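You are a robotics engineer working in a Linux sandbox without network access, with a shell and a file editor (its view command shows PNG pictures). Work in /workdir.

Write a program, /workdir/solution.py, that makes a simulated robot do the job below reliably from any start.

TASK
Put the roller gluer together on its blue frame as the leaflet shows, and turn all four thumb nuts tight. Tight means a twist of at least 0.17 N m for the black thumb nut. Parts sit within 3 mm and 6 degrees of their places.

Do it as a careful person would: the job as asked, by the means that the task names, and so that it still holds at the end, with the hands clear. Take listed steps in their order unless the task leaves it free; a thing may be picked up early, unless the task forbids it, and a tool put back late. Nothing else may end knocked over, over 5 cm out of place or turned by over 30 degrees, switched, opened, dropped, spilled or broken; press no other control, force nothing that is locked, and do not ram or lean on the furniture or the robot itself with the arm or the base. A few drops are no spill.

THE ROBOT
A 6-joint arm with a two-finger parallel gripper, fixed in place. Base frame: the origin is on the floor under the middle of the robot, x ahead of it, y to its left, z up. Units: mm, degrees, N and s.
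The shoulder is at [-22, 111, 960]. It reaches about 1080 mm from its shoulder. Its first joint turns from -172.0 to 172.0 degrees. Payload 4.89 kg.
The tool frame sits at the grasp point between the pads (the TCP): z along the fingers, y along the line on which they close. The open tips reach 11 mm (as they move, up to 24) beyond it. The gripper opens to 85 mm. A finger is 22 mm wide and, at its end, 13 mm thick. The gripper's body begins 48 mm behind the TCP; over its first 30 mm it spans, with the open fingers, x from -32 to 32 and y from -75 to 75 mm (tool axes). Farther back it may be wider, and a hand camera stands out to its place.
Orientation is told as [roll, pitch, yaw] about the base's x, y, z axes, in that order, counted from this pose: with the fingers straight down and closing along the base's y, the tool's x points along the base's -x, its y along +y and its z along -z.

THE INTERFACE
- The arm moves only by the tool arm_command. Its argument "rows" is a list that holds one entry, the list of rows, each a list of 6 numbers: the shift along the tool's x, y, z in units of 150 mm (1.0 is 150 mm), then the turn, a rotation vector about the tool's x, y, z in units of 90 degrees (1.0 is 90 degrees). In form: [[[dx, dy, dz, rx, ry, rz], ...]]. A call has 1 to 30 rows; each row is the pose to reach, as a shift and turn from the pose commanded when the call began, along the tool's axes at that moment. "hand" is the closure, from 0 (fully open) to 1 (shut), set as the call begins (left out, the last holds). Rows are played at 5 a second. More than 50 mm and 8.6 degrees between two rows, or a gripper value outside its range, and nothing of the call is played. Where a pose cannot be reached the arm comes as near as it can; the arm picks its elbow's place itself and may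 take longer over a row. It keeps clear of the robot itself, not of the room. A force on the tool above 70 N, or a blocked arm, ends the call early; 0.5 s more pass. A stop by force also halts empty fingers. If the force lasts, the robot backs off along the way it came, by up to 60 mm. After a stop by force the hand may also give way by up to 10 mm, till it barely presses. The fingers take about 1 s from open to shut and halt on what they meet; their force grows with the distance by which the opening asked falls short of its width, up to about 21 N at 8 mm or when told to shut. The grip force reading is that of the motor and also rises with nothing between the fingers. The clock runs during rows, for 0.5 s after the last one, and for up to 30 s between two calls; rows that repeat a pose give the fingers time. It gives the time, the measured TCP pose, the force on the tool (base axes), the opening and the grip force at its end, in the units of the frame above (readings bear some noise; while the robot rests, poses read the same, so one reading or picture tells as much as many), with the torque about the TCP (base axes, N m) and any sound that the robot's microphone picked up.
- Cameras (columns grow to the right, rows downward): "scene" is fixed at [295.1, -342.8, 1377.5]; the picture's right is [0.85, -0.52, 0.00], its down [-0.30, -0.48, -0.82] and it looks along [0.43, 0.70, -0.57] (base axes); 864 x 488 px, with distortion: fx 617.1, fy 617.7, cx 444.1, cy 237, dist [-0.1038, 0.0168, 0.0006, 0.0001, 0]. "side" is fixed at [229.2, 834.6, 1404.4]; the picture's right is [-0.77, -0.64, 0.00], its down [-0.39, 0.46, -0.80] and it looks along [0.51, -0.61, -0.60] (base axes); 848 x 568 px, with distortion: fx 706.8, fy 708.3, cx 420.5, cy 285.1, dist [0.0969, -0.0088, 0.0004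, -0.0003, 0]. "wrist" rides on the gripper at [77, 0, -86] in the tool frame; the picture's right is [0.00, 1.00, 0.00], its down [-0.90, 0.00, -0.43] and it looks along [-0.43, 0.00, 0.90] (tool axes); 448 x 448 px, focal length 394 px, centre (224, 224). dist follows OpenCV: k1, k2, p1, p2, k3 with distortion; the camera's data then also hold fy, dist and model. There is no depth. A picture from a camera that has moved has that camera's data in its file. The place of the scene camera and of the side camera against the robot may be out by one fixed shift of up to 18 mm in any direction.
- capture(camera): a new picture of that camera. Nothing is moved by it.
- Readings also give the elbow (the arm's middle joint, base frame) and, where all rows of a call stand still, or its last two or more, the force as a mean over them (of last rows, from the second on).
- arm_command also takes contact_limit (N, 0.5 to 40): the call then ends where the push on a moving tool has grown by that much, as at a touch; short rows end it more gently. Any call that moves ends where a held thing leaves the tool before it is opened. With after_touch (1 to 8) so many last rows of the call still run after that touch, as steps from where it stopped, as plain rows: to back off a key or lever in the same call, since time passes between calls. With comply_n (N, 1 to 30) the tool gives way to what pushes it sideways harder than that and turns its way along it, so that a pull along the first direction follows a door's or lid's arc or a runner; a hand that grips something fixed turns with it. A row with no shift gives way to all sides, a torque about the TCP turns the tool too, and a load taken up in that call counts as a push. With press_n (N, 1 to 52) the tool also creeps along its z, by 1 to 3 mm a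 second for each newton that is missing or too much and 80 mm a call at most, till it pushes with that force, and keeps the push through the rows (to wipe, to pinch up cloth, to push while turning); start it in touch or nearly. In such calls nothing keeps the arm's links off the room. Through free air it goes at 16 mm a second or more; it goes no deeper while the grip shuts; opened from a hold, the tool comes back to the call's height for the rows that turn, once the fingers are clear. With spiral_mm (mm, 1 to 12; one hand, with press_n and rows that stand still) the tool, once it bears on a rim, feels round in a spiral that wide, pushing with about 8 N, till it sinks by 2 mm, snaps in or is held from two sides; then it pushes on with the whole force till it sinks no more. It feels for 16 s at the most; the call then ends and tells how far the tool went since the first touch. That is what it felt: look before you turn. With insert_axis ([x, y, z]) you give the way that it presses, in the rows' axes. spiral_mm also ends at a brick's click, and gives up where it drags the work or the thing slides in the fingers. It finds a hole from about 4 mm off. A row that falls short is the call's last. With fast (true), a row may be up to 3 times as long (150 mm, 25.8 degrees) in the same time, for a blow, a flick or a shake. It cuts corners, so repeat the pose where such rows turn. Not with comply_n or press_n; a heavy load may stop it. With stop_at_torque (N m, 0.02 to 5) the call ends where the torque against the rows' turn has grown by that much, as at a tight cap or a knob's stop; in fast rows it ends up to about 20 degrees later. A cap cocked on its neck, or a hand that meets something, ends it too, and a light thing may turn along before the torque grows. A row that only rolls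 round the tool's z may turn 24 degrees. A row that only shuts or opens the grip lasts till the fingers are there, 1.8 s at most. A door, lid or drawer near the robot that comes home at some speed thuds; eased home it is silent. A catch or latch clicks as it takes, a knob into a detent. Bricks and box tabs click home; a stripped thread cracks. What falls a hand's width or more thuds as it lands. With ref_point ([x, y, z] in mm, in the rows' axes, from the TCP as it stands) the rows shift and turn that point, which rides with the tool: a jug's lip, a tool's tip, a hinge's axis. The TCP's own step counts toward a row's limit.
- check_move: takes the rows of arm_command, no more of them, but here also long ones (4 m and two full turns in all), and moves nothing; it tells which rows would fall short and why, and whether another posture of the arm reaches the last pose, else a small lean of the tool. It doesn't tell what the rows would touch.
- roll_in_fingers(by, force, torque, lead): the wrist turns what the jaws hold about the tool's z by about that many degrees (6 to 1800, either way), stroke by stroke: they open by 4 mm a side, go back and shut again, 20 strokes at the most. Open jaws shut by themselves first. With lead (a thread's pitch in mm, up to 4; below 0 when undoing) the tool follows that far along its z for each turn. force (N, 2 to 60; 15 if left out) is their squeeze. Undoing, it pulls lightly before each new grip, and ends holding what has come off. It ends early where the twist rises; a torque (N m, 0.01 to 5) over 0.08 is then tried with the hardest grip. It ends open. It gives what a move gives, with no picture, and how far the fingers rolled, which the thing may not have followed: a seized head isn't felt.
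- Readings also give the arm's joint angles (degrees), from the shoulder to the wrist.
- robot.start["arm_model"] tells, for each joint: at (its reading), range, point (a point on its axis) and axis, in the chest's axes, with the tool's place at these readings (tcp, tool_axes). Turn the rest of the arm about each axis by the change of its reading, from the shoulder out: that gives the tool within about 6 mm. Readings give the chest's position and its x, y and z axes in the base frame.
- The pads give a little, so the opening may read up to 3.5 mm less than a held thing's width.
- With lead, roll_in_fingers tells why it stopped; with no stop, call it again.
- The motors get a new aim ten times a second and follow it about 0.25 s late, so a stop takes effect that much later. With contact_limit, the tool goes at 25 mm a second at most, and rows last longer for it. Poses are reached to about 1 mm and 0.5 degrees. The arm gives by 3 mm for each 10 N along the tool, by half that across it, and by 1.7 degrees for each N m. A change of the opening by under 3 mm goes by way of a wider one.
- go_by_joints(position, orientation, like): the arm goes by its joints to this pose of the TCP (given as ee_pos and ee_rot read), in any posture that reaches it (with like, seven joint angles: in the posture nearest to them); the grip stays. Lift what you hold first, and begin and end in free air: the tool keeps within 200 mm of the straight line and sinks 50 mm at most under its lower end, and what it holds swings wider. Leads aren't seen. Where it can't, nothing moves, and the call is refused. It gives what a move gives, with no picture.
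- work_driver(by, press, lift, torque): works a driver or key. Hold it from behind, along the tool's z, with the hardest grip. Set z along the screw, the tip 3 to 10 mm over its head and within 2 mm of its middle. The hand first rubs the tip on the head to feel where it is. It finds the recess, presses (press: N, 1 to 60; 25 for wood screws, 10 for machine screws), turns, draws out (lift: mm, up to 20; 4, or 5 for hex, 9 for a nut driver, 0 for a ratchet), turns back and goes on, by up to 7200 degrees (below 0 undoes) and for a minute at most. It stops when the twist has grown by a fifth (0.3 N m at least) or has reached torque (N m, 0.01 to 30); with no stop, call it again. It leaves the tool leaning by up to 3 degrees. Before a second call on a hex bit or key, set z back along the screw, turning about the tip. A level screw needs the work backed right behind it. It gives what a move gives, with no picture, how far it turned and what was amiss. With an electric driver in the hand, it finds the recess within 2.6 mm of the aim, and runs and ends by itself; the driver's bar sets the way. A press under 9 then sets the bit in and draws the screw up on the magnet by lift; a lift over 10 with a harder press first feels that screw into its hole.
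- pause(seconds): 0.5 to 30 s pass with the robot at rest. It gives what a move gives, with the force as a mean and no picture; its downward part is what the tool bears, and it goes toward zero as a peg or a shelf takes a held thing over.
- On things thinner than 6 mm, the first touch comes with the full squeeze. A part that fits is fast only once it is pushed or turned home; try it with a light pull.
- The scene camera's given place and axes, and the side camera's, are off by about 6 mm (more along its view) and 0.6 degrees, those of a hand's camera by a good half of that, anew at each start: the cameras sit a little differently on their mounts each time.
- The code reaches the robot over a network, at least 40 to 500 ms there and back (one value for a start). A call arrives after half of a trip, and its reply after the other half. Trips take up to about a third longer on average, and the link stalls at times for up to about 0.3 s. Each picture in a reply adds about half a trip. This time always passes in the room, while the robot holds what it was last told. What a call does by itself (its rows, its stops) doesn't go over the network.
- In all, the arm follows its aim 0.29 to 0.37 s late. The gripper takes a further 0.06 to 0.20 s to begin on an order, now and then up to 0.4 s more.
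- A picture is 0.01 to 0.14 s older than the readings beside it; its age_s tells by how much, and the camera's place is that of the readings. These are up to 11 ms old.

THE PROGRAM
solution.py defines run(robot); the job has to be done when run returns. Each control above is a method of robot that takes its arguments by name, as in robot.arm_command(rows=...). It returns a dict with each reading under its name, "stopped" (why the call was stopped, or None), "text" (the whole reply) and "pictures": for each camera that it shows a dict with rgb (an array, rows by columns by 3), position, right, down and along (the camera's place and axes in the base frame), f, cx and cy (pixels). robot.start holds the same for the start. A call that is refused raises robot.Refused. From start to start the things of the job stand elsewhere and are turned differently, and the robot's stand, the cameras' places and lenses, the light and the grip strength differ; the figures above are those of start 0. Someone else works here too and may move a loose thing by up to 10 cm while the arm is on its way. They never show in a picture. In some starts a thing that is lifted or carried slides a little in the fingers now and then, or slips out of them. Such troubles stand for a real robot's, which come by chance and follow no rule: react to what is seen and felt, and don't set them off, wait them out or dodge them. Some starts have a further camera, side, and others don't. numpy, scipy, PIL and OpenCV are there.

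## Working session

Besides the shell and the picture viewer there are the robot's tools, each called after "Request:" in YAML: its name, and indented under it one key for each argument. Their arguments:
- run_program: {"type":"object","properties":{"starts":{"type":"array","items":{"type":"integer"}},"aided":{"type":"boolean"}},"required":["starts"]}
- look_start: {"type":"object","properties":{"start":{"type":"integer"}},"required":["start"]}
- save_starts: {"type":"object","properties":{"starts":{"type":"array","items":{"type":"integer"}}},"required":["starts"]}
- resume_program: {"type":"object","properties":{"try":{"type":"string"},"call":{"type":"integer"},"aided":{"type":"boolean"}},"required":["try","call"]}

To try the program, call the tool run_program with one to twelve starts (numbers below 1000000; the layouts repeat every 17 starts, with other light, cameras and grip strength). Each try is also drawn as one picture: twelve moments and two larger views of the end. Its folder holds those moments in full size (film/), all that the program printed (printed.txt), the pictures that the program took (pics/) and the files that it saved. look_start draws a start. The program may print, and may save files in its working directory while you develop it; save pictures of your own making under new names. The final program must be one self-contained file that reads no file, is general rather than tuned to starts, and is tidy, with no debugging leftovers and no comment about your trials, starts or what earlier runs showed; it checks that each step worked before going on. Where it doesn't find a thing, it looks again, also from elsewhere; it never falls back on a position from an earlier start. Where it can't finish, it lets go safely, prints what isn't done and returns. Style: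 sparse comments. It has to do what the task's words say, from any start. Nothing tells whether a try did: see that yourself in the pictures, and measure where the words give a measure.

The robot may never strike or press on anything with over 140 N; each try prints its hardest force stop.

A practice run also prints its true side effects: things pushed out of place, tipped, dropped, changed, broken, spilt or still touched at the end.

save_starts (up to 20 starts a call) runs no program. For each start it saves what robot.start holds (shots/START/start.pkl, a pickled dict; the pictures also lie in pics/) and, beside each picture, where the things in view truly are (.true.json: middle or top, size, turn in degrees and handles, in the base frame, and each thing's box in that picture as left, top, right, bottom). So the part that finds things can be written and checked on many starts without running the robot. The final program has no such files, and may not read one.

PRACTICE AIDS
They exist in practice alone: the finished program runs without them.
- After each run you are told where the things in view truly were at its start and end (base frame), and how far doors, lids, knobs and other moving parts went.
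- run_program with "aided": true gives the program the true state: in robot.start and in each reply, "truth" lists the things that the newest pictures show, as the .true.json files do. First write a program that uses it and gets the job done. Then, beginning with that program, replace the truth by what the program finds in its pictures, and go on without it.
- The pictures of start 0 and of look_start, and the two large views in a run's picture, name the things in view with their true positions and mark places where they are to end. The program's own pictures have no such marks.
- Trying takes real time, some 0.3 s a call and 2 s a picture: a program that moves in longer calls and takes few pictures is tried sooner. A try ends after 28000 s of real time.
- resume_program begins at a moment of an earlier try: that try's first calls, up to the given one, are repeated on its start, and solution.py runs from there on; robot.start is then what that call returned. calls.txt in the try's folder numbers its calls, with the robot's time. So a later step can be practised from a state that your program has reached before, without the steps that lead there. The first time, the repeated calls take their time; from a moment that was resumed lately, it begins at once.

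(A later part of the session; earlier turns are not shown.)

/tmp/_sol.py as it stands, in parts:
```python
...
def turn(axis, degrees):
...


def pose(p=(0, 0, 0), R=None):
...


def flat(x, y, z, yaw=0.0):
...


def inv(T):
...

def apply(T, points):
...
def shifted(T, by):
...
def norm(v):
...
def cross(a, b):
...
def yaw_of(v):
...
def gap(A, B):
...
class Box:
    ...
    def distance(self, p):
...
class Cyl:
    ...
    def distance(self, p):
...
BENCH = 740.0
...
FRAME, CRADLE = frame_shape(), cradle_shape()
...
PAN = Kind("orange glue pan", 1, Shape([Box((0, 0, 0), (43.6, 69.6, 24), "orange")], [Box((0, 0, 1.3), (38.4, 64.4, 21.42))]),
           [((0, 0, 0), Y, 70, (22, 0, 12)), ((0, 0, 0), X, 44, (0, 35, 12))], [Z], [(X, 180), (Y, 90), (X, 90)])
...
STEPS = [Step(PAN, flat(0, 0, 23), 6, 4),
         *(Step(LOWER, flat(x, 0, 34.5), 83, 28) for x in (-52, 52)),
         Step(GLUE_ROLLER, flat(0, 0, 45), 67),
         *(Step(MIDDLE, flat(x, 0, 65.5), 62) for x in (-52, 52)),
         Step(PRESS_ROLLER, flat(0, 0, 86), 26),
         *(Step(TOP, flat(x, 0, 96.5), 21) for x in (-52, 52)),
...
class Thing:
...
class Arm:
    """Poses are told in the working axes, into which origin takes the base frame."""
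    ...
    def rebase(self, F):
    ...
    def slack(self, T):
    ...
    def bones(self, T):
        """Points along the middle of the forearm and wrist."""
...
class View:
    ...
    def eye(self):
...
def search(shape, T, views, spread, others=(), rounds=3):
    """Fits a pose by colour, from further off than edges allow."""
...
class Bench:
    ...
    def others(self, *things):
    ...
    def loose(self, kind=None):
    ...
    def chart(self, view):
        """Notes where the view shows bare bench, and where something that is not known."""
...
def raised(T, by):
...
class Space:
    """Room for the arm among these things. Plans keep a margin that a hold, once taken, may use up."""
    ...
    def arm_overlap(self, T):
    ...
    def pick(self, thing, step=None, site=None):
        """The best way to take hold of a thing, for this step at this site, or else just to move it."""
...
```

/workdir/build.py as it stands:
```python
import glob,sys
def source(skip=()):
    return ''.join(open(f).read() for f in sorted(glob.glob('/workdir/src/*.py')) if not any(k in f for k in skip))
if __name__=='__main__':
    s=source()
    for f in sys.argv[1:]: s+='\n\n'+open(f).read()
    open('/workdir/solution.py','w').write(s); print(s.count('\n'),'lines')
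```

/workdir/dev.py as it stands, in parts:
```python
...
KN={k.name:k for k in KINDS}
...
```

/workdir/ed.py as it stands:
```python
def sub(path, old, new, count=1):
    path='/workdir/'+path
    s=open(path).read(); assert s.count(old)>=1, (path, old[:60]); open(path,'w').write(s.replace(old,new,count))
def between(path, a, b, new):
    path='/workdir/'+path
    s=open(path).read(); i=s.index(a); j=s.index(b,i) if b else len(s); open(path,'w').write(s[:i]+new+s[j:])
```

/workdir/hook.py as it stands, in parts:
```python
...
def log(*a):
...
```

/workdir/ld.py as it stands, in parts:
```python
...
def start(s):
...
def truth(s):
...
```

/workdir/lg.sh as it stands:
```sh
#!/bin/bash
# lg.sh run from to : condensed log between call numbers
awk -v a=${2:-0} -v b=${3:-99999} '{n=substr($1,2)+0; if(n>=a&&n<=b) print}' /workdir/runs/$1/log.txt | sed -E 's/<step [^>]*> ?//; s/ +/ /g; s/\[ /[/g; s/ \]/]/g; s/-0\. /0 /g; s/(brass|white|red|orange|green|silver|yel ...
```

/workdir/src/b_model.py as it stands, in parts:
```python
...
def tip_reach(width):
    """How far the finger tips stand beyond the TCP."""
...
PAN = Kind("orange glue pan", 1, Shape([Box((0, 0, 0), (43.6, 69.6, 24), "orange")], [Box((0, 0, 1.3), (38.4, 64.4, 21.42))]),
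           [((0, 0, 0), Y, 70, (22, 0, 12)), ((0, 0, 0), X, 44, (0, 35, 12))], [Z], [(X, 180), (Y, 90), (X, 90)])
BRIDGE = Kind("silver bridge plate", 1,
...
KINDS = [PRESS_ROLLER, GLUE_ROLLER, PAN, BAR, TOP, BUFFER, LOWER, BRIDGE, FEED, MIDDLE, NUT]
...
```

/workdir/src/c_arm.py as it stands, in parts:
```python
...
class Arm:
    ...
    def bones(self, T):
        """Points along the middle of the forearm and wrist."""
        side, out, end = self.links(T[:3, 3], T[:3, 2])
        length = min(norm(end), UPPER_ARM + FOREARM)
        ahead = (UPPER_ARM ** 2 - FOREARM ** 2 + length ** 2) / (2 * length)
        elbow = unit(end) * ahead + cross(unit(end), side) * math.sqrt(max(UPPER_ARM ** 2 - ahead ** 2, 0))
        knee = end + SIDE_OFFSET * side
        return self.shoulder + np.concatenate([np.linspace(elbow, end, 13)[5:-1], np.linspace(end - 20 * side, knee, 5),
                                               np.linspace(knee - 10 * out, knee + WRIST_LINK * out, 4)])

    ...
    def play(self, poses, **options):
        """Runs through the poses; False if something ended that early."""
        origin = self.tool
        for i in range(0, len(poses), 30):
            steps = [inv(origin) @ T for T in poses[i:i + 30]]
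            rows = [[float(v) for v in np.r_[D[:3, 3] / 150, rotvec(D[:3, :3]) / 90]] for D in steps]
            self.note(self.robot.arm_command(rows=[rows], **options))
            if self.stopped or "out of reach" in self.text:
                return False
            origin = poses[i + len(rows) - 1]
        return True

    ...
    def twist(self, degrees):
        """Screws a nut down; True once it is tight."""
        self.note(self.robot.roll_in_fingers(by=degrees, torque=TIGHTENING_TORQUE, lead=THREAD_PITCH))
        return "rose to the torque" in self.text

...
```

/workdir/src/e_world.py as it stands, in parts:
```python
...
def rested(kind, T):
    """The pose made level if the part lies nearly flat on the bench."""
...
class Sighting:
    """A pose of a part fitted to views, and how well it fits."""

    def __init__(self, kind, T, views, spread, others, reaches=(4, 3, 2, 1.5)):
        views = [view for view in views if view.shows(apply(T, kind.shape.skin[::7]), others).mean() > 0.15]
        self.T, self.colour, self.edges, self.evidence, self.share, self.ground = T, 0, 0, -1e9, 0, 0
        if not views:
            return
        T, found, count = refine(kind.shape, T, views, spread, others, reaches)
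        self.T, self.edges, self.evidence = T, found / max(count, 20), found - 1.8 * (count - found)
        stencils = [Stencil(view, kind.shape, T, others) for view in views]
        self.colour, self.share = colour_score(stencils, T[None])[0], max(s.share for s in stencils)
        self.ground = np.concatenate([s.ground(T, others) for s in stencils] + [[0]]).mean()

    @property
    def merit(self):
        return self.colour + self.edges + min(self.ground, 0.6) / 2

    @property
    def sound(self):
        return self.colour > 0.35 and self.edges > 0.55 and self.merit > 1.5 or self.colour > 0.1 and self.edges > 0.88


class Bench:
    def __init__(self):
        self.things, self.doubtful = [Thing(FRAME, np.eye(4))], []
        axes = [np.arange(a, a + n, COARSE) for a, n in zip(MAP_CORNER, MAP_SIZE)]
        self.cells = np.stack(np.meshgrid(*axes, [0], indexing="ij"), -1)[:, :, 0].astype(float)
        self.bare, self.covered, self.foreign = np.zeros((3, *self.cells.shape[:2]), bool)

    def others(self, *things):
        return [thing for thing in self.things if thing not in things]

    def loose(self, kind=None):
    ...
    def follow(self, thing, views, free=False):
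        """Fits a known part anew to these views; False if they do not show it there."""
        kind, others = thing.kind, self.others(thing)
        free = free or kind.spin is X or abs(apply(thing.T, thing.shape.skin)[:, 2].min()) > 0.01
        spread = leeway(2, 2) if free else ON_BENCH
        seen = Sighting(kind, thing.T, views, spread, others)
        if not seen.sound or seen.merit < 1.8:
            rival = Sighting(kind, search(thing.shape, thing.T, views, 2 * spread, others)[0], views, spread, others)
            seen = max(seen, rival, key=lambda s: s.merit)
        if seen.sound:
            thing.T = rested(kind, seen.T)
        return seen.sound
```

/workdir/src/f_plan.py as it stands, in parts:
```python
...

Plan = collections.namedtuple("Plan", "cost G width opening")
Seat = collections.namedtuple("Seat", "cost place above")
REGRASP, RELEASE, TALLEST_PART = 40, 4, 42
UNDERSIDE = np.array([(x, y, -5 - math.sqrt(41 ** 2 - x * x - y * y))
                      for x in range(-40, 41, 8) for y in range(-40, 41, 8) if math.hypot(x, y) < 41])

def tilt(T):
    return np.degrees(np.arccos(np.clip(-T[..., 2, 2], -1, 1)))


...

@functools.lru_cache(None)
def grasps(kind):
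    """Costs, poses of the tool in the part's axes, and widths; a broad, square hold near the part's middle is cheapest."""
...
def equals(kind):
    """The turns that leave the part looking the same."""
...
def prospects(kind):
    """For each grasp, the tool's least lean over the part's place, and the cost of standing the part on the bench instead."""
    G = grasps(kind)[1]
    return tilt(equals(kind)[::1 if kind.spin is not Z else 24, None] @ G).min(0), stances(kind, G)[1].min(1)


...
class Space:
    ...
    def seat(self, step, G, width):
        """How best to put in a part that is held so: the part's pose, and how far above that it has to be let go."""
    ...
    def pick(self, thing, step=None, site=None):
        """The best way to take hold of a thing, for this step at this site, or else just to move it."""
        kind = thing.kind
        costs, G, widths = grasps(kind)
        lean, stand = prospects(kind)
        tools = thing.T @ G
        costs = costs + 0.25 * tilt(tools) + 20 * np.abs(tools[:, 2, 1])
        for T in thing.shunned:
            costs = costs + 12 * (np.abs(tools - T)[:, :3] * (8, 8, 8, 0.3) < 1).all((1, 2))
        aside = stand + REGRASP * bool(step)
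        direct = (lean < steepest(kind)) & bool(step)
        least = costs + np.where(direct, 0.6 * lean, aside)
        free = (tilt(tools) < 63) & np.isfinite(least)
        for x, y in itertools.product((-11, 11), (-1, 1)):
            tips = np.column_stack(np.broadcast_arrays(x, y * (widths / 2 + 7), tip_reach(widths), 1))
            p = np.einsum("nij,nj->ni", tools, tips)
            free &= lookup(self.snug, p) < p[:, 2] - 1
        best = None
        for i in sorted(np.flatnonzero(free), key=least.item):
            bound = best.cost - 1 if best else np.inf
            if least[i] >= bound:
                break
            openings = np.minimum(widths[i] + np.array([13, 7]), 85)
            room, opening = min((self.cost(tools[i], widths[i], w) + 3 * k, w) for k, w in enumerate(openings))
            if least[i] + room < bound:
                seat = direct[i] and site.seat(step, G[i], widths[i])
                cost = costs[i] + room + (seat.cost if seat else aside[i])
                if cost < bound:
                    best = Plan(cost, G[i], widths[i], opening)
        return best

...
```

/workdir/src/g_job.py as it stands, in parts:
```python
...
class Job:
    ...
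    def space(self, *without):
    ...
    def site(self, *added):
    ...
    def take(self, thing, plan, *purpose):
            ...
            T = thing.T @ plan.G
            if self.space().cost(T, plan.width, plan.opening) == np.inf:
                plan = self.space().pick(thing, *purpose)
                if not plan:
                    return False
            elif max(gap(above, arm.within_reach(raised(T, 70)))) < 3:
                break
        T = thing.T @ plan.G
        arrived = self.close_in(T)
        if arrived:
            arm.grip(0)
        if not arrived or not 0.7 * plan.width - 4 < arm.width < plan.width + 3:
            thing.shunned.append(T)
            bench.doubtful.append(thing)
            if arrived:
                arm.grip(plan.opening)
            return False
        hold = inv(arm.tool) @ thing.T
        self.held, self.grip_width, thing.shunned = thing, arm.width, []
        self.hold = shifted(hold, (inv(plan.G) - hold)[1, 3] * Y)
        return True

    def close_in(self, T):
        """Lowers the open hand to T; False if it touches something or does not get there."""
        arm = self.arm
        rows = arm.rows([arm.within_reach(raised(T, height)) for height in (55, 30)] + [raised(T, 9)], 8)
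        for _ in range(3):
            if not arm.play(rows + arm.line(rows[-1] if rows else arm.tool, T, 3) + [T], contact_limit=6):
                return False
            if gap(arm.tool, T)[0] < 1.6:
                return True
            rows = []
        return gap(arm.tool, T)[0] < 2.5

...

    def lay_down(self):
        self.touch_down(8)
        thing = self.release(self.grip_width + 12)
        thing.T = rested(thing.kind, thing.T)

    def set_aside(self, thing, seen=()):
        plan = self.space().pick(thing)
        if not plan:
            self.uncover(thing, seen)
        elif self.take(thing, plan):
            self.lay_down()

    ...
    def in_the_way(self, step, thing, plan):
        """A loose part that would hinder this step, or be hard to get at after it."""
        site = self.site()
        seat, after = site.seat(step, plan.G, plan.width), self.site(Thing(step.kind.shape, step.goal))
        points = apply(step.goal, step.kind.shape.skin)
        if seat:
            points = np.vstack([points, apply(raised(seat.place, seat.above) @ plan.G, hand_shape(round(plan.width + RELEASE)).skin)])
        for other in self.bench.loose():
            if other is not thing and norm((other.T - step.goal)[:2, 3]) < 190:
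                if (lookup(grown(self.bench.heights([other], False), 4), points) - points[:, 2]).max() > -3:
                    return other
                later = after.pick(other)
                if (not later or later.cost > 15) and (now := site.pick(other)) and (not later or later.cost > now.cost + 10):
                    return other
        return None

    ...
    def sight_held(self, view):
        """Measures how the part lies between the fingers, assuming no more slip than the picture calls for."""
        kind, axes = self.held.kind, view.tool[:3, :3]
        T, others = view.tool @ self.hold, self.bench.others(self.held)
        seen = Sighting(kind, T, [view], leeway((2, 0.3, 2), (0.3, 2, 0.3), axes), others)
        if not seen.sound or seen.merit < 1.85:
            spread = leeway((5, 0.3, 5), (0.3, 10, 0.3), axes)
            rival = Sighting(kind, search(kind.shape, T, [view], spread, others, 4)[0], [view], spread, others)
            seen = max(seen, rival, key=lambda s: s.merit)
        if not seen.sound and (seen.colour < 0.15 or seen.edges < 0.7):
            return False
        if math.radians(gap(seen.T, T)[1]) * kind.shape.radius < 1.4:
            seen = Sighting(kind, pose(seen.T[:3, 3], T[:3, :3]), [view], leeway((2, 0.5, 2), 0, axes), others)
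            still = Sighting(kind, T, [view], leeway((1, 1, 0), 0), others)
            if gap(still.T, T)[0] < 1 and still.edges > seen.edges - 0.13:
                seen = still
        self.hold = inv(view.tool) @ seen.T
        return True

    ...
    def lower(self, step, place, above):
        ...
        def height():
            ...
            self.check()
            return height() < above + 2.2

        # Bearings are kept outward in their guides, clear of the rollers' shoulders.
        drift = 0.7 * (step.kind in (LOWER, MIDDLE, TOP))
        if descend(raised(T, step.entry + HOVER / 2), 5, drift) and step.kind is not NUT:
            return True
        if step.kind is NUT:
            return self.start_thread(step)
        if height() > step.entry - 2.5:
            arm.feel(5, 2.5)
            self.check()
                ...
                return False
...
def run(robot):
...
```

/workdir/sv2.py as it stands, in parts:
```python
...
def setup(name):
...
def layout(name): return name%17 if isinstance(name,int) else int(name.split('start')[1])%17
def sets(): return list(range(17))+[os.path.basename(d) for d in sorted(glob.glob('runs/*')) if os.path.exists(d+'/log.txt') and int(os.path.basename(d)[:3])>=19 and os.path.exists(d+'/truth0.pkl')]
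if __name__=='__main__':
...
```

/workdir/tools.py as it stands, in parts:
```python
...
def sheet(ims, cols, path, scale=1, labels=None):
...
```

```bash
cd /workdir && cat > t12.py <<'E'
from dev import *
import sys
def world(run,state=None):
    n=int(run.split('start')[1]); st=ld.start(n if os.path.exists(f'shots/{n}') else n%17)
    class Fake: start=st
    job=Job(Fake); fs=sorted(glob.glob(f'runs/{run}/state*.pkl')); f=fs[0] if state is None else [x for x in fs if int(x[-8:-4])<=state][-1]
    d=pickle.load(open(f,'rb')); b,a=job.bench,job.arm
    for nm,T,fitted in d['things'][1:]:
        b.things.append(Thing(KN[nm].shape if nm else CRADLE,T,KN.get(nm))); b.things[-1].fitted=fitted
    b.bare,b.covered,b.foreign,job.done,job.grip_width,job.hold=d['bare'],d['covered'],d['foreign'],STEPS[:d['done']],d['grip_width'],d['hold']
    job.held=b.things[d['held']] if d['held'] else None
    a.origin,a.mount,a.offsets,a.shoulder=d['arm']; return job
import os
if __name__=='__main__':
    job=world('021_start46'); a=job.arm; pan=job.bench.loose(PAN)[0]; sp=job.space(); p=sp.pick(pan,STEPS[0],job.site()); T=pan.T@p.G
    T=raised(T,9); print(T, a.shoulder, a.slack(T), sp.arm_overlap(T))
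    B=a.bones(T)
    for q in B: print(q, FRAME.distance(q[None])[0].round(1))
    print(json.dumps(job.robot.start['arm_model'])[:1500])
E
python t12.py; ls runs/021_start46/film
```

```text
[[   0.24   -0.96   -0.17 -215.96]
 [  -0.78   -0.29    0.55  149.31]
 [  -0.57   -0.     -0.82   40.44]
 [   0.      0.      0.      1.  ]] [ 354.85 -715.43  220.72] 4.4276039974485 -9.928504919199924
[  85.07 -195.48  217.54] 159.2
[  70.21 -166.84  212.46] 139.1
[  55.35 -138.2   207.38] 124.5
[  40.49 -109.55  202.3 ] 116.9
[ 25.63 -80.91 197.22] 109.2
[ 10.77 -52.27 192.14] 92.5
[ -4.1  -23.62 187.06] 73.3
[ -1.21  14.23 181.98] 73.0
[-35.38  -3.5  181.98] 56.4
[-69.55 -21.23 181.98] 54.7
[-103.73  -38.96  181.98] 74.3
[-137.9   -56.69  181.98] 104.9
[-134.11  -64.01  176.31] 102.0
[-148.02  -37.2   197.1 ] 116.5
[-161.93  -10.38  217.88] 139.2
[-175.84   16.43  238.67] 166.9
{"at": [6.58, 8.44, 0.0, 88.73, 97.18, 90.01, 6.56], "range": [[-170.0, 170.0], [-95.0, 112.0], [0.0, 0.0], [2.0, 164.0], [-66.0, 273.0], [-170.0, 170.0], [-175.0, 175.0]], "point": [[60.0, 0.0, 0.0], [44.2, 137.1, 0.0], [44.2, 137.1, 0.0], [121.2, 14.1, 420.4], [507.6, 58.7, 371.4], [493.0, 184.8, 371.4], [592.4, 196.3, 271.4]], "axis": [[0.0, 0.0, 1.0], [-0.1145, 0.9934, 0.0], [0.0, 0.0, 0.0], [-0.1145, 0.9934, 0.0], [0.1145, -0.9934, 0.0], [-0.9934, -0.1145, -0.0001], [0.0001, -0.0001, -1.0]], "slides": [false, false, false, false, false, false, false], "tcp": [592.4, 196.3, 129.4], "tool_axes": [[-1.0, -0.0003, -0.0001], [-0.0003, 1.0, -0.0001], [0.0001, -0.0001, -1.0]]}
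00_0s.png
01_30s.png
02_80s.png
03_107s.png
04_150s.png
05_194s.png
06_238s.png
07_313s.png
08_402s.png
09_498s.png
10_587s.png
11_725s.png
```

```bash
cd /workdir && python - <<'E'
from PIL import Image
import glob,numpy as np
from tools import sheet
fs=sorted(glob.glob('runs/021_start46/film/*.png'))
ims=[np.array(Image.open(f).convert('RGB')) for f in fs[2:8]]
print(ims[0].shape)
sheet([cv[:, :] for cv in ims[:4]],2,'/tmp/a.png')
E
sed -n 20,30p runs/021_start46/calls.txt
```

```text
(400, 640, 3)
20 39.3 s arm_command
21 39.4 s capture
22 73.1 s arm_command
23 73.2 s capture
24 77.7 s arm_command
25 79.5 s arm_command
26 81.5 s arm_command
27 82.6 s arm_command
28 85.7 s arm_command
29 85.8 s capture
30 94.7 s arm_command
```

View /tmp/a.png

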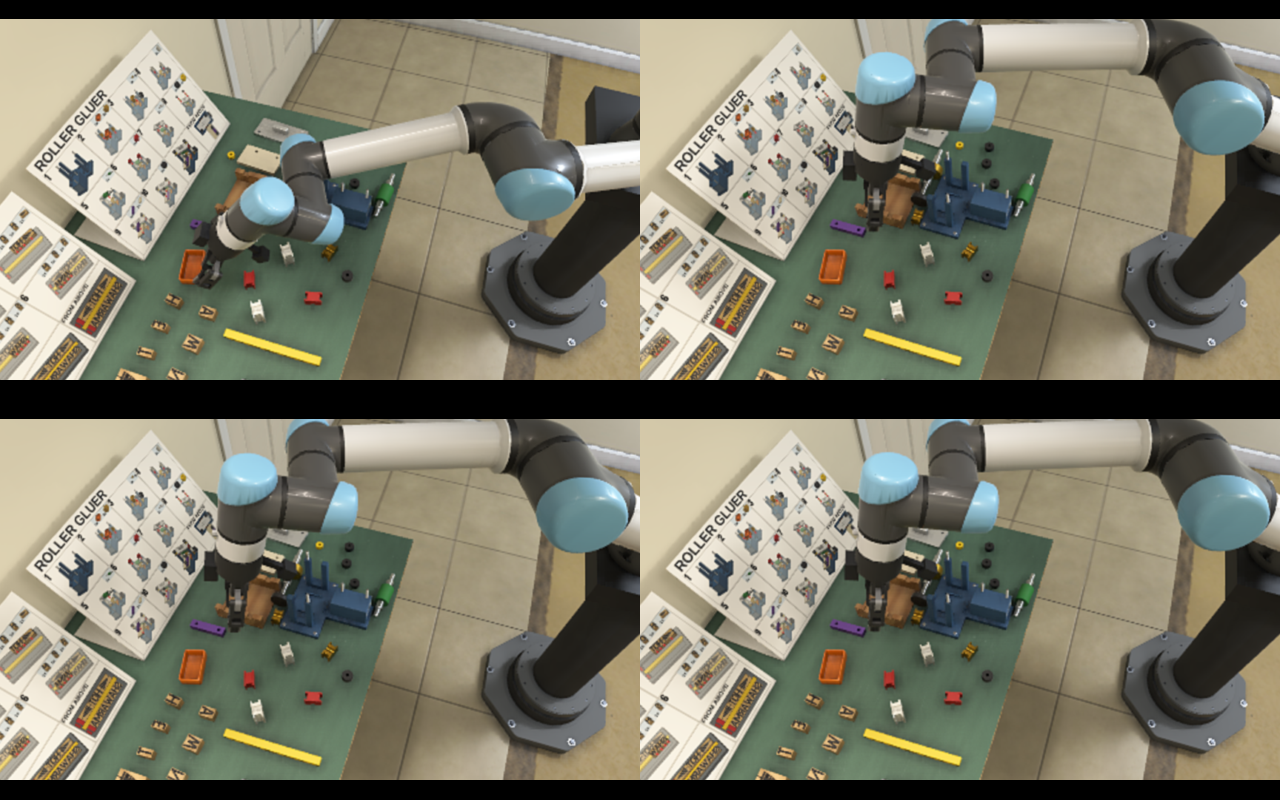

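```bash
cd /workdir && cat > sm.py <<'E'
# sm.py RUNGLOB : one line per step, anomalies only
import sys,glob,re,os
short=lambda s: re.sub(r'(brass|white|red|orange|green|silver|yellow|cream|purple|black) ','',s)
for d in sorted(sum((glob.glob('runs/'+a) for a in sys.argv[1:]),[])):
    if not os.path.exists(d+'/log.txt'): continue
    out=[]; ev=[]; mode=None; n=0
    for l in open(d+'/log.txt'):
        m=re.match(r'\[(\d+) (\d+)s\]\s*(.*)',l)
        if not m: ev.append('TRACEBACK'); continue
        c,t,s=int(m[1]),int(m[2]),short(m[3]); s=re.sub(r' +',' ',s).replace('[ ','[')
        w=s.split()[0] if s else ''
        if w in('lower','close_in','lay_down','recover','start_thread','tighten','insert','take'): mode=w; n=0
        if w=='play':
            n+=1
            if mode=='lower' and n==2: ev.append(f'hang@{hang}')
            if mode=='lower' and n>2: ev.append('j')
            if mode=='close_in' and n>1: ev.append('re')
            e=re.search(r'err \[(.*?)\]',s); hang=f'{float(e[1].split()[2])-2.5:.0f}'
        elif w=='arm_command' and 'spiral' in s: ev.append('spiral')
        elif w=='arm_command' and 'left the tool' in s: ev.append(f'SLIP#{c}')
        elif w=='arm_command' and ('leant' in s or 'blocked' in s or 'above 70' in s or 'force on the tool rose' in s): ev.append(f'PRESS#{c}')
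        elif w=='arm_command' and 'out of reach' in s: ev.append(f'REACH#{c}')
        elif w in('set_aside','uncover','lose'): ev.append(f'{w}({s.split()[2]})#{c}')
        elif w in('lay_down','recover'): ev.append(f'{w}#{c}')
        elif w=='view': ev.append('v')
        elif w=='found': ev.append('found'+('T' if 'True' in s else ''))
        elif w=='held':
            if 'False' in s: ev.append('blind')
            else:
                e=re.search(r'd \[(.*?)\] \[(.*?)\]',s); a=[abs(float(x)) for x in e[1].split()]; b=[abs(float(x)) for x in e[2].split()]
                if max(a)>1.8 or max(b)>2: ev.append(f'slid({max(a):.0f},{max(b):.0f}d)')
        elif w=='=' and 'False' in s and s.split()[1] in('take','lower','start_thread'): ev.append(f'{s.split()[1]}X#{c}')
        elif w=='REJECT': ev.append(f'REJECT#{c}')
        elif w=='roll_in_fingers' and 'rose to the torque' not in s: ev.append(f'roll?#{c}')
        elif w=='ACCEPT':
            e=re.search(r'\[(.*?)\]',s); a=max(abs(float(x)) for x in e[1].split())
            if a>1.6: ev.append(f'off{a:.1f}')
            if ev: out.append(f'{s.split()[1]}:'+' '.join(ev)); ev=[]
        elif w=='survey':
            if 'missing []' not in s: ev.append('MISSING')
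        elif w=='END': ev.append(s+f' {t}s')
    print(d[5:],'|',(' | '.join(out)+' | '+' '.join(ev))[:1500])
E
python sm.py '021*'; grep -h roll_in runs/021_start3*/log.txt | cut -c1-330 | head -8
```

```text
021_start34 | 1:slid(1,3d) lay_down#28 spiral hang@5 | 3:lose(bearing)#62 takeX#62 v found lose(bearing)#67 takeX#67 v found | 5:re | 9:hang@2 j j j j j j j lowerX#159 hang@2 j j j j j j j | 13:roll?#226 | 14:roll?#246 | 17:roll?#290 | 18:roll?#310 | END done 18 1673s
021_start36 | 1:set_aside(roller)#21 lay_down#25 | 3:re | 4:re hang@2 j | 6:re hang@59 | 8:re | 9:re | 11:takeX#168 v lose(buffer)#171 found | 12:re hang@11 | 13:roll?#212 | 14:re roll?#233 | 17:roll?#277 | 18:re roll?#298 | END done 18 1622s
021_start38 | 2:hang@52 j | 3:re | 5:re hang@27 | 7:re | 8:re hang@18 j j j | 11:re | 12:re | 13:roll?#197 | 14:re roll?#218 | 17:roll?#262 | 18:roll?#282 | END done 18 1501s
021_start46 |  | re PRESS#26 re takeX#26 v re PRESS#34 re takeX#34 v re PRESS#42 re takeX#42 v PRESS#49 re takeX#49 v PRESS#56 re takeX#56 v re PRESS#64 re takeX#64 v re PRESS#72 re takeX#72 v re PRESS#80 re takeX#80 v re PRESS#88 re takeX#88 v re PRESS#96 re takeX#96 v re PRESS#104 re takeX#104 v re PRESS#112 re takeX#112 v re PRESS#120 re takeX#120 v PRESS#127 re takeX#127 v re PRESS#135 re takeX#135 v re PRESS#143 re takeX#143 v re PRESS#151 re takeX#151 v re PRESS#159 re takeX#159 v re PRESS#167 re takeX#167 v re PRESS#175 re takeX#175 v re PRESS#183 re takeX#183 v re PRESS#191 re takeX#191 v re PRESS#199 re takeX#199 v re PRESS#207 re takeX#207 v re re takeX#215 v re PRESS#223 re takeX#223 v re PRESS#231 re takeX#231 v re PRESS#239 re takeX#239 v re PRESS#247 re takeX#247 v re PRESS#255 re takeX#255 END done 0 863s
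[226 852s]    roll_in_fingers {'by': 1200, 'torque': 0.25, 'lead': 1.0} -> mean force: [0.24, -0.12, 0.04] | fingers rolled: 1050.0 | strokes: 7
[227 925s]    roll_in_fingers {'by': 1200, 'torque': 0.25, 'lead': 1.0} -> mean force: [-0.06, 0.03, 0.06] | fingers rolled: 703.0 | strokes: 6 | stopped: the twist at the wrist rose to the torque asked for
[228 957s]    roll_in_fingers {'by': 90, 'torque': 0.25, 'lead': 1.0} -> mean force: [-0.13, -0.06, 0.05] | fingers rolled: 0.0 | strokes: 2 | stopped: the twist at the wrist rose to the torque asked for
[246 1070s]    roll_in_fingers {'by': 1200, 'torque': 0.25, 'lead': 1.0} -> mean force: [0.05, 0.01, 0.0] | fingers rolled: 1050.0 | strokes: 7
[247 1200s]    roll_in_fingers {'by': 1200, 'torque': 0.25, 'lead': 1.0} -> mean force: [0.09, -0.11, -0.1] | fingers rolled: 680.0 | strokes: 7 | stopped: the twist at the wrist rose to the torque asked for
[248 1226s]    roll_in_fingers {'by': 90, 'torque': 0.25, 'lead': 1.0} -> mean force: [-0.05, 0.13, 0.11] | fingers rolled: 0.0 | strokes: 2 | stopped: the twist at the wrist rose to the torque asked for
[290 1400s]    roll_in_fingers {'by': 1200, 'torque': 0.25, 'lead': 1.0} -> mean force: [-0.22, 0.36, -0.18] | fingers rolled: 1050.0 | strokes: 7
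[291 1474s]    roll_in_fingers {'by': 1200, 'torque': 0.25, 'lead': 1.0} -> mean force: [0.08, 0.26, 0.12] | fingers rolled: 661.0 | strokes: 6 | stopped: the twist at the wrist rose to the torque asked for
```

```bash
cd /workdir && ./lg.sh 021_start34 21 75 190 | grep -v close_in; ./lg.sh 021_start34 140 182 190 | grep -v close_in;  ./lg.sh 021_start36 160 176 190| grep -v close_in
```

```text
[21 79s] survey 20 missing [] mount [73.39 1.94 -83.92] origin [674.28 254.64 739.94]
[21 104s] take <glue pan [-176.1 16.3 12.]> <plan c9 w70/83 G[8. 0. 17.] t0> .
[23 124s] follow [11] glue pan True (0.91 0.77 0.86 sh1.0) d [0.03 -0.34 0.] [0 0 0.2]
[24 126s] play True to [-168.23 17.7 29.08] err [0.59 -0.54 0.3] 0.15 f [-0.5 0.5 -0.5]
[28 137s] held 12 True (0.58 0.80 0.88 sh0.8) (0.94 0.74 0.89 sh0.8) d [-1.15 0.12 0.74] [-0.3 3.2 -0.1] w 70.0 frame [-0.18 -0.62 0.06] 390 585
[28 137s] lay_down
[31 162s] play False to [33.77 233.61 21.96] err [-0.17 0.31 8.72] 0.27 f [0.8 0.2 0.3]
[32 165s] take <glue pan [31.8 244.3 12.]> <plan c8 w70/83 G[8. 0. 17.] t0> .
[35 171s] follow [13] glue pan True (0.93 0.77 0.90 sh1.0) d [-0.17 -1.13 0.] [0 0. -0.7]
[36 174s] play True to [32.94 235.25 29.08] err [-0.14 0.49 -0.48] 0.46 f [-0.4 0. 0.4]
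[40 186s] held 14 True (0.80 0.70 0.94 sh0.8) (0.85 0.56 0.90 sh0.8) (0.81 0.71 0.92 sh0.8) (0.83 0.71 0.92 sh0.8) d [-0.32 0.63 0.01] [0. 0 -0.] w 69.9 frame [-0.12 -0.52 -0.11] 371 563
[40 186s] lower . 0
[41 189s] play False to [7.87 0.76 37.5] err [-0.41 0.38 7.46] 0.31 f [0.1 -1.2 -0.5]
[42 197s] arm_command {'press_n': 5, 'spiral_mm': 2.5, 'insert_axis': [-0.0010040924973376932, -0.013340311729195696, 0.9999105099363766]} ->  the tool went since the first touch: [-0.5, -1.
[43 199s] play True to [8.15 0.54 37.5] err [-0.1 0. 3.16] 0.14 f [-2.3 0.9 6.3]
[43 199s] at [0.14 -0.34 0.68] shift [0.06 -0.03 0.]
[47 208s] follow [15] glue pan True (0.89 0.87 0.99 sh1.0) d [0.05 -0.22 0.8] [-1.5 0.5 1.5]
[47 208s] ACCEPT 1 glue pan [-0.17 -0.22 0.06]
[47 215s] take <lower bearing [-219.2 -126.8 10.5]> <plan c5 w19/32 G[0. 0. 24.] t0> .
[50 227s] follow [16] lower bearing True (0.72 0.99 0.65 sh1.0) d [-0.36 -0.49 0.] [0 0 0.2]
[51 230s] play True to [-219.58 -127.27 34.46] err [-0.52 -0.26 0.59] 0.14 f [0.1 0.3 0.1]
[55 244s] held 17 True (0.92 0.95 0.99 sh1.0) (0.91 0.95 0.99 sh0.9) (0.92 0.96 0.96 sh0.9) d [-0.16 0.57 0.] [0. 0 -0.] w 19.3 frame [-0.25 0.11 0.04] 423 527
[55 244s] lower . 24.135300869076104
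[56 250s] play True to [-52.34 -0.13 83.29] err [0.61 0.19 -0.77] 0.21 f [0.2 -0.5 -1.2]
[56 250s] at [-0.05 0.28 23.37] shift [-0.22 0.12 0.]
[60 256s] follow [18] lower bearing True (0.70 0.97 0.99 sh0.8) d [0.02 -0.21 -0.46] [0.4 -0.1 0.5]
[60 256s] ACCEPT 2 lower bearing [-0.08 -0.29 -0.09]
[60 260s] take <lower bearing [-74.9 252.1 10.5]> <plan c15 w19/32 G[0. -2. 25.] t5> .
[62 266s] follow [19] lower bearing False (0.30 0.88 0.37 sh1.0) (0.30 0.88 0.37 sh1.0) d [0. 0. 0.] [0. 0. 0.]
[62 266s] lose <lower bearing [-74.9 252.1 10.5]>
[62 266s] = take False
[62 266s] seek
[65 270s] view 20 [-75. 252. 0.] missing ['lower bearing']
[65 271s] found False <lower bearing [-75. 252.3 10.5]> up[0. 0 1.]
[65 274s] take <lower bearing [-75. 252.3 10.5]> <plan c19 w19/32 G[0. -2. 25.] t5> .
[67 281s] follow [21] lower bearing False (0.37 0.86 0.44 sh1.0) (0.37 0.86 0.44 sh1.0) d [0. 0. 0.] [0. 0. 0.]
[67 281s] lose <lower bearing [-75. 252.3 10.5]>
[67 281s] = take False
[67 281s] seek
[70 287s] view 22 [-75. 252. 0.] missing ['lower bearing']
[70 287s] found False <lower bearing [-75.1 252.1 10.5]> up[0 0. 1.]
[70 290s] take <lower bearing [-75.1 252.1 10.5]> <plan c19 w19/32 G[0. -2. 25.] t5> .
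[72 298s] follow [23] lower bearing True (0.30 0.94 0.33 sh1.0) (0.29 0.93 0.32 sh1.0) d [0.16 -0.27 0.] [0 0. 0.2]
[73 302s] play True to [-72.77 251.76 35.8] err [-0.91 0.16 0.01] 0.32 f [0.5 -0.9 -0.5]
[143 521s] follow [40] top bearing True (0.70 1.00 0.80 sh0.9) d [-0.19 0.32 -0.72] [-0.6 0.2 0.]
[143 521s] ACCEPT 8 top bearing [-0.2 0.12 0.03]
[143 522s] take <top bearing [-123.9 -63.5 10.5]> <plan c8 w19/32 G[0. 0. 24.] t0> .
[145 528s] follow [41] top bearing True (0.74 0.97 0.21 sh1.0) d [-0.11 -0.25 -0.] [0. 0 -0.3]
[146 532s] play True to [-124.03 -63.79 34.46] err [0.81 0.26 0.2] 0.31 f [-0.2 -1. 0.2]
[150 548s] held 42 True (0.83 0.93 0.88 sh1.0) (0.83 0.85 0.91 sh1.0) (0.67 0.74 0.91 sh1.0) d [0.28 0.5 0.] [0. 0. -0.] w 19.2 frame [0.08 0.06 0.02] 309 374
[150 549s] lower . 0
[151 555s] play False to [53.23 -0.32 118.16] err [-0.92 -0.16 4.9] 0.32 f [0.6 -0.6 0.3]
[152 560s] play False to [53.41 -0.48 118.16] err [-0.8 -0.1 4.8] 0.58 f [-3.4 1.4 1.]
[153 565s] play False to [51.21 -0.48 118.16] err [0.8 0. 5.] 0.45 f [-1.2 -1.4 1.3]
[154 569s] play False to [52.31 0.62 118.16] err [0. -1. 4.9] 0.10 f [-1.5 -4.6 1.8]
[155 573s] play False to [52.31 -1.58 118.16] err [0 1. 4.8] 0.24 f [-1.2 -0.1 1.]
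[156 575s] play False to [54.31 -0.48 118.16] err [-1.7 0 4.9] 0.57 f [-3.2 0.8 1.9]
[157 579s] play False to [50.31 -0.48 118.16] err [1.7 0. 5.] 0.51 f [-1. 0.4 0.3]
[158 582s] play False to [52.31 1.52 118.16] err [-0.1 -1.7 5.] 0.51 f [-0.4 -4.9 0.6]
[159 586s] play False to [52.31 -2.48 118.16] err [-0.1 1.9 4.8] 0.25 f [-0.3 -0.7 1.5]
[159 586s] = lower False
[159 586s] at [-0.26 -0.31 2.3] shift [0.08 0.05 0.]
[162 594s] held 43 True (0.80 0.96 0.77 sh1.0) (0.82 0.84 0.81 sh1.0) (0.66 0.75 0.85 sh1.0) d [-0.02 -0.02 0.] [0. 0 -0.] w 19.2 frame [0.08 -0.12 0.01] 306 369
[162 594s] lower . 0
[163 599s] play False to [53.22 -0.52 118.16] err [-0.81 -0.16 4.9] 0.24 f [-0.6 0.2 1.9]
[164 602s] play False to [53.51 -0.68 118.16] err [-0.8 0.2 4.9] 0.33 f [-2.5 -3. 0.3]
[165 605s] play False to [51.31 -0.68 118.16] err [1.3 0.1 4.9] 0.33 f [0.2 1. 0.6]
[166 609s] play False to [52.41 0.42 118.16] err [-0.2 -1. 5.] 0.33 f [-0.4 -1. 0.3]
[167 613s] play False to [52.41 -1.78 118.16] err [-0.1 1.1 4.8] 0.35 f [-0.4 -0.5 1.3]
[168 617s] play False to [54.41 -0.68 118.16] err [-1.6 -0.2 4.8] 0.58 f [-3.1 0.7 0.1]
[169 622s] play False to [50.41 -0.68 118.16] err [1.7 -0.1 4.8] 0.37 f [-0.5 -0.7 0.4]
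[170 627s] play False to [52.41 1.32 118.16] err [0. -1.7 5.] 0.51 f [-1.9 -2.1 0.5]
[171 632s] play False to [52.41 -2.68 118.16] err [0.1 1.9 4.7] 0.61 f [-0.1 -0.3 1.]
[171 632s] at [0 0.03 2.2] shift [0.09 -0.12 0.]
[175 639s] follow [44] top bearing True (0.75 0.97 0.66 sh0.9) d [0.29 -0.08 -0.7] [0.3 0.2 -0.]
[175 639s] ACCEPT 9 top bearing [0.28 -0.32 -0.13]
[175 641s] take <bridge plate [217.3 154.9 13.]> <plan c1 w12/25 G[0. 0. 27.] t0> .
[177 645s] follow [45] bridge plate True (0.85 0.99 0.89 sh1.0) d [-0.33 0.25 0.] [0 0. 0.]
[178 648s] play True to [216.94 155.16 39.64] err [-0.22 -0.77 -0.8] 0.47 f [0 -0.3 0.4]
[182 660s] held 46 True (0.86 0.92 0.96 sh0.7) (0.86 0.92 0.99 sh0.7) (0.86 0.91 0.97 sh0.7) d [0.13 0.36 0.] [0. 0 -0.] w 12.0 frame [-0.15 -0.48 -0.02] 275 490
[182 660s] lower . 0
[163 588s] follow [41] bridge plate True (0.65 0.95 0.89 sh0.9) d [-0.59 0.1 -0.13] [0.8 0.1 -0.1]
[163 588s] ACCEPT 10 bridge plate [-0.44 0.02 0.2]
[163 589s] take <rubber buffer [205.6 45.3 5.]> <plan c4 w18/31 G[0. 0. 22.] t0> .
[165 596s] follow [42] rubber buffer True (0.77 0.94 0.61 sh1.0) d [-0.14 0.15 -0.] [0. 0 0.]
[166 599s] play True to [205.5 45.44 26.5] err [0.71 0.14 0.69] 0.14 f [0.2 0.6 1.]
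[168 601s] = take False
[168 601s] seek
[171 606s] view 43 [206. 45. 0.] missing []
[171 606s] follow [43] rubber buffer False (0.00 0.00 1.00 sh1.0) (0.00 0.00 1.00 sh1.0) d [0. 0. 0.] [0. 0. 0.]
[171 606s] lose <rubber buffer [205.5 45.4 5.]>
[171 606s] found False <rubber buffer [210.2 124.6 5.]> up[0. 0. 1.]
[171 606s] take <rubber buffer [210.2 124.6 5.]> <plan c4 w18/31 G[0. 0. 22.] t0> .
[173 609s] follow [44] rubber buffer True (0.90 0.95 0.88 sh1.0) d [0.17 0.5 0.] [0 0. 0.]
[174 612s] play True to [210.42 125.07 26.5] err [-0.05 0.02 0.65] 0.24 f [0.2 -0.8 0.1]
```

```bash
cd /workdir && python - <<'E'
from ed import *
f='src/f_plan.py'
sub(f,'Plan = collections.namedtuple("Plan", "cost G width opening")','''# A grasp is the tool's pose in the part's axes: G as it comes, H once the jaws have pulled the part square.
Grasp = collections.namedtuple("Grasp", "cost G H width span")
Plan = collections.namedtuple("Plan", "cost G H width opening")''')
between(f,'UNDERSIDE =','def tilt(','''ARM_RADIUS = 54
UNDERSIDE = np.array([(x, y, -math.sqrt(ARM_RADIUS ** 2 - x * x - y * y))
                      for x in range(-48, 49, 8) for y in range(-48, 49, 8) if math.hypot(x, y) < ARM_RADIUS - 3])


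''')
between(f,'@functools.lru_cache(None)\ndef grasps(','@functools.lru_cache(None)\ndef equals(','''def square_grasps(middle, closing, width, half, pitch):
    """Grasps on one pair of faces, each with the patch that it touches; a broad hold near the middle is cheapest."""
    patch = np.stack(np.meshgrid(*(np.linspace(-h, h, 1 + int(2 * h)) for h in half)), -1).reshape(-1, 3)
    for degrees in range(0, 360, pitch):
        z = turn(closing, degrees) @ (-Z if closing is not Z else X)
        x = cross(closing, z)
        across, along = patch @ x, patch @ z
        for depth, aside in itertools.product((3, 5, 6.5, 8, 9.5, 11, 14, 18, 24), (0, -4, 4, -8, 8, -14, 14, -22, 22, -32, 32)):
            tip = along.min() + depth
            touch = (np.abs(across - aside) < 9.5) & (along < tip - 0.9)
            if not touch.any() or tip > along.max() + 14:
                continue
            bite, breadth = tip - along[touch].min(), max(np.ptp(across[touch]), np.ptp(along[touch]))
            cost = 0.4 * abs(aside) + 0.1 * abs(depth - 12) + 0.2 * max(11 - bite, 0) ** 2 + 0.4 * max(9 - breadth, 0) ** 2
            G = pose(middle + aside * x + (tip - tip_reach(width)) * z, np.column_stack([x, closing, z]))
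            if breadth > 3:
                yield Grasp(cost, G, G, width, width), patch[touch] + middle, degrees


def skewed(grasp, touched):
    """Ways to come at a grasp askew, for what is too far off to be taken squarely."""
    cost, H, _, width, _ = grasp
    hub = touched.mean(0)
    if width < 6:
        hub[2] = touched[:, 2].max()
        outward = H[:3, 1] * np.sign(H[:3, 1] @ hub)
        for a in (20, 25, 30, 35):
            R = turn(cross(Z, outward), a)
            G = shifted(pose(R=R) @ shifted(H, -hub), hub + 9 * R @ outward)
            yield Grasp(cost + 15 + a / 2, G, raised(H, -9 * math.tan(math.radians(a))), width, 21)
    elif width < 50 and -0.75 < H[2, 2] < -0.45:
        for a in (-30, -15, 15, 30):
            yield Grasp(cost + 15 + abs(a), shifted(flat(0, 0, 0, a) @ shifted(H, -hub), hub), H, width, width + 0.6 * abs(a))


@functools.lru_cache(None)
def grasps(kind):
    """All grasps on a kind of part, as columns."""
    found, flip = [], flat(0, 0, 0, 180)
    spins = [np.eye(4)] if kind.spin is None else [pose(R=turn(kind.spin, a)) for a in range(-90, 90, 15)]
    for rank, (middle, closing, width, half) in enumerate(kind.grips):
        pitch = 360 if closing is kind.spin else 10 if kind.spin is X or width < 6 else 5
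        for grasp, touched, degrees in square_grasps(middle, closing, width, half, pitch):
            options = [grasp] if width >= 6 else []
            if kind.spin is None and np.ptp(touched, axis=0).max() > 9 and (degrees % 15 == 0 if width >= 6 else grasp.G[2, 2] < -0.8):
                options += skewed(grasp, touched)
            found += [g._replace(cost=g.cost + 6 * min(rank, 2), G=S @ g.G @ F, H=S @ g.H @ F)
                      for g in options for S in spins for F in (np.eye(4), flip)]
    return Grasp(*(np.array(column) for column in zip(*found)))


''')
sub(f,'    G = grasps(kind)[1]\n','    G = grasps(kind).H\n')
sub(f,'costs, G, widths = grasps(kind)','costs, G, H, widths, spans = grasps(kind)')
sub(f,'y * (widths / 2 + 7), tip_reach(widths)','y * (spans / 2 + 7), tip_reach(spans)')
sub(f,'np.minimum(widths[i] + np.array([13, 7]), 85)','np.minimum(spans[i] + np.array([13, 7]), 85)')
sub(f,'self.cost(tools[i], widths[i], w)','self.cost(tools[i], spans[i], w)')
sub(f,'site.seat(step, G[i], widths[i])','site.seat(step, H[i], widths[i])')
sub(f,'Plan(cost, G[i], widths[i], opening)','Plan(cost, G[i], H[i], widths[i], opening)')
sub(f,'costs + 12 * (np.abs','costs + 20 * (np.abs')
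sub('src/b_model.py','''           [((0, 0, 0), Y, 70, (22, 0, 12)), ((0, 0, 0), X, 44, (0, 35, 12))], [Z], [(X, 180), (Y, 90), (X, 90)])''',
'''           [((0, 0, 0), Y, 70, (22, 0, 12)), ((0, 0, 0), X, 44, (0, 35, 12)),
            *(((20.5 * i, 0, 0), X, 2.6, (0, 32, 12)) for i in (-1, 1)), *(((0, 33.5 * i, 0), Y, 2.6, (19, 0, 12)) for i in (-1, 1))],
           [Z], [(X, 180), (Y, 90), (X, 90)])''')
sub('src/c_arm.py','np.linspace(end - 20 * side, knee, 5)','np.linspace(end - 25 * side, knee, 6)')
g='src/g_job.py'
sub(g,'''            if gap(arm.tool, T)[0] < 1.6:
                return True
            rows = []
''','''            if not 1.6 < gap(arm.tool, T)[0] < 4.5:
                break
            rows = []
''')
sub(g,'if not arrived or not 0.7 * plan.width - 4 < arm.width < plan.width + 3:','if not arrived or not 0.85 * plan.width - 4 < arm.width < plan.width + 3:')
sub(g,'''        hold = inv(arm.tool) @ thing.T
''','''        hold = inv(arm.tool) @ T @ inv(plan.H)
''')
sub(g,'(inv(plan.G) - hold)[1, 3] * Y','(inv(plan.H) - hold)[1, 3] * Y')
sub(g,'site.seat(step, plan.G, plan.width), self.site(','site.seat(step, plan.H, plan.width), self.site(')
sub(g,'raised(seat.place, seat.above) @ plan.G, hand','raised(seat.place, seat.above) @ plan.H, hand')
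sub(g,'''        if not seen.sound and (seen.colour < 0.15 or seen.edges < 0.7):
''','''        if not seen.plausible:
''')
sub(g,'still.edges > seen.edges - 0.13:','still.edges + still.colour > seen.edges + seen.colour - 0.16:')
sub(g,'''                return True
        return False

    def start_thread''','''                return True
        return height() < above + 3.2

    def start_thread''')
w='src/e_world.py'
sub(w,'''

class Bench:''','''
    @property
    def plausible(self):
        """Good enough for a part that is expected there."""
        return self.sound or self.colour > 0.15 and self.edges > 0.7


class Bench:''')
sub(w,'''        if seen.sound:
            thing.T = rested(kind, seen.T)
        return seen.sound''','''        if seen.plausible:
            thing.T = rested(kind, seen.T)
        return seen.plausible''')
E
cat > t13.py <<'E'
from t12 import *
for k in KINDS:
    t=time.time(); g=grasps(k); prospects(k); print(k.name,len(g.cost),round(time.time()-t,1),end='; ')
job=world('021_start46'); a=job.arm; pan=job.bench.loose(PAN)[0]; sp=job.space(); t=time.time(); p=sp.pick(pan,STEPS[0],job.site()); print(time.time()-t)
print(p); T=pan.T@p.G; print(tilt(T),a.slack(T),sp.arm_overlap(T), min(FRAME.distance(a.bones(T))))
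E
OMP_NUM_THREADS=1 python t13.py
```

```text
green press roller 103224 5.6; brass glue roller 99624 3.8; orange glue pan 30552 4.8; purple guide bar 23736 2.5; red top bearing 19848 2.3; yellow rubber buffer 60336 2.7; brass lower bearing 19848 2.0; silver bridge plate 14084 1.8; cream feed plate 5600 0.8; white middle bearing 20816 2.8; black thumb nut 62832 2.7; 5.930801153182983
Plan(cost=np.float64(114.84829397674062), G=array([[ -0.14,   0.91,   0.4 , -36.59],
       [  0.94,   0.  ,   0.34, -11.2 ],
       [  0.31,   0.42,  -0.85,  25.22],
       [  0.  ,   0.  ,   0.  ,   1.  ]]), H=array([[  0.  ,   1.  ,   0.  , -20.5 ],
       [  0.94,   0.  ,   0.34, -11.2 ],
       [  0.34,   0.  ,  -0.94,  26.59],
       [  0.  ,   0.  ,   0.  ,   1.  ]]), width=np.float64(2.6), opening=np.float64(34.0))
31.608330582270412 2.6438992064308877 -11.770568971057514 65.6714160967183
```

```bash
cd /workdir && cat > t14.py <<'E'
from sv2 import *
for s in range(17):
    F,m=pickle.load(open(f'cache/{s}.pkl','rb')); st=ld.start(s); sh=np.array(st['arm_model']['point'][0])@np.array(st['chest axes'])+st['chest position']
    tr=ld.truth(s); P=np.array([t['centre'] for t in tr]); d=np.linalg.norm((P-sh)[:,:2],axis=1); Q=apply(inv(flat(0,0,BENCH)@F),P)
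    print(s,F[:2,3].round(),round(yaw_of(F[:,0])),'sh',sh.round(),'d',d.min().round(),np.sort(d)[-3:].round(),'x',Q[:,0].min().round(),Q[:,0].max().round(),'y',Q[:,1].min().round(),Q[:,1].max().round())
E
python t14.py; ls cache
```

```text
0 [674. 256.] -90 sh [ 60.   0. 960.] d 526.0 [811. 876. 928.] x -277.0 218.0 y -128.0 253.0
1 [575. 155.] -90 sh [ 60.   0. 960.] d 409.0 [711. 780. 798.] x -264.0 217.0 y -129.0 225.0
2 [574. 205.] -90 sh [ 60.   0. 960.] d 378.0 [771. 838. 861.] x -271.0 265.0 y -137.0 251.0
3 [774. 155.] -90 sh [ 60.   0. 960.] d 584.0 [865. 891. 960.] x -248.0 228.0 y -139.0 192.0
4 [725. 304.] -90 sh [ 60.  -0. 960.] d 595.0 [925. 948. 992.] x -269.0 218.0 y -135.0 240.0
5 [725. 206.] -90 sh [ 60.   0. 960.] d 511.0 [889. 905. 973.] x -272.0 224.0 y -154.0 225.0
6 [675. 205.] -90 sh [ 60.  -0. 960.] d 533.0 [856. 867. 913.] x -278.0 234.0 y -151.0 240.0
7 [724. 305.] -90 sh [ 60.  -0. 960.] d 557.0 [ 931.  992. 1025.] x -233.0 216.0 y -131.0 238.0
8 [625. 306.] -90 sh [ 60.  -0. 960.] d 445.0 [849. 900. 907.] x -244.0 219.0 y -159.0 213.0
9 [575. 205.] -90 sh [ 60.   0. 960.] d 409.0 [719. 781. 788.] x -230.0 212.0 y -131.0 193.0
10 [725. 256.] -90 sh [ 60.   0. 960.] d 512.0 [952. 980. 996.] x -251.0 212.0 y -155.0 248.0
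11 [ 554. -375.] 180 sh [ 60.   0. 960.] d 385.0 [826. 853. 867.] x -260.0 211.0 y -162.0 248.0
12 [775. 355.] -90 sh [ 60.   0. 960.] d 627.0 [ 990. 1029. 1065.] x -273.0 191.0 y -154.0 236.0
13 [676. 355.] -90 sh [ 60.  -0. 960.] d 511.0 [ 905.  958. 1034.] x -249.0 202.0 y -137.0 236.0
14 [605.  74.] -180 sh [ 60.   0. 960.] d 342.0 [766. 794. 814.] x -265.0 253.0 y -165.0 245.0
15 [725. 255.] -90 sh [ 60.   0. 960.] d 522.0 [911. 986. 987.] x -253.0 236.0 y -149.0 238.0
16 [674. 156.] -90 sh [ 60.   0. 960.] d 458.0 [805. 867. 905.] x -270.0 201.0 y -156.0 253.0
0.pkl
019_start19.pkl
019_start20.pkl
019_start24.pkl
019_start29.pkl
1.pkl
10.pkl
11.pkl
12.pkl
13.pkl
14.pkl
15.pkl
16.pkl
2.pkl
3.pkl
4.pkl
5.pkl
6.pkl
7.pkl
8.pkl
9.pkl
things0.pkl
things1.pkl
things10.pkl
things11.pkl
things12.pkl
things13.pkl
things14.pkl
things15.pkl
things16.pkl
things2.pkl
things3.pkl
things4.pkl
things5.pkl
things7.pkl
things9.pkl
```

```bash
cd /workdir && cat > t15.py <<'E'
# cross-combine frame poses and arrangements: which far/near parts cannot be gripped?
from sv2 import *
import sys
class Fake:
    def __init__(s,st): s.start=st
for j in (0,1,2,3,4,5,7,9,10,11,12,13,14,15,16):
    th=pickle.load(open(f'cache/things{j}.pkl','rb')); V,_=setup(j); B=Bench()
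    B.things+=[Thing(KN[n].shape if n else CRADLE,T,KN.get(n)) for n,T in th[1:]]
    for v in V: B.chart(v)
    for i in eval(sys.argv[1]):
        F,m=pickle.load(open(f'cache/{i}.pkl','rb')); arm=Arm(Fake(ld.start(i))); arm.rebase(F); sp=Space(arm,B,B.things); msg=[]
        for t in B.loose():
            d=norm((t.T[:3,3]-arm.shoulder)[:2])
            if 960<d<1085 or d<400:
                p=sp.pick(t)
                if not p:
                    alone=Space(arm,B,B.others(*[o for o in B.loose() if o is not t])).pick(t)
                    msg.append(f'{t.kind.name.split(" ",1)[1]} d{d:.0f} {t.T[:2,3].round()} '+('crowded' if alone else 'NONE'))
        print(j,i,msg,flush=True)
E
python build.py hook.py; OMP_NUM_THREADS=1 nohup python t15.py '(12,7,14)' > /tmp/t15.txt 2>&1 &
```

```text
1813 lines
```

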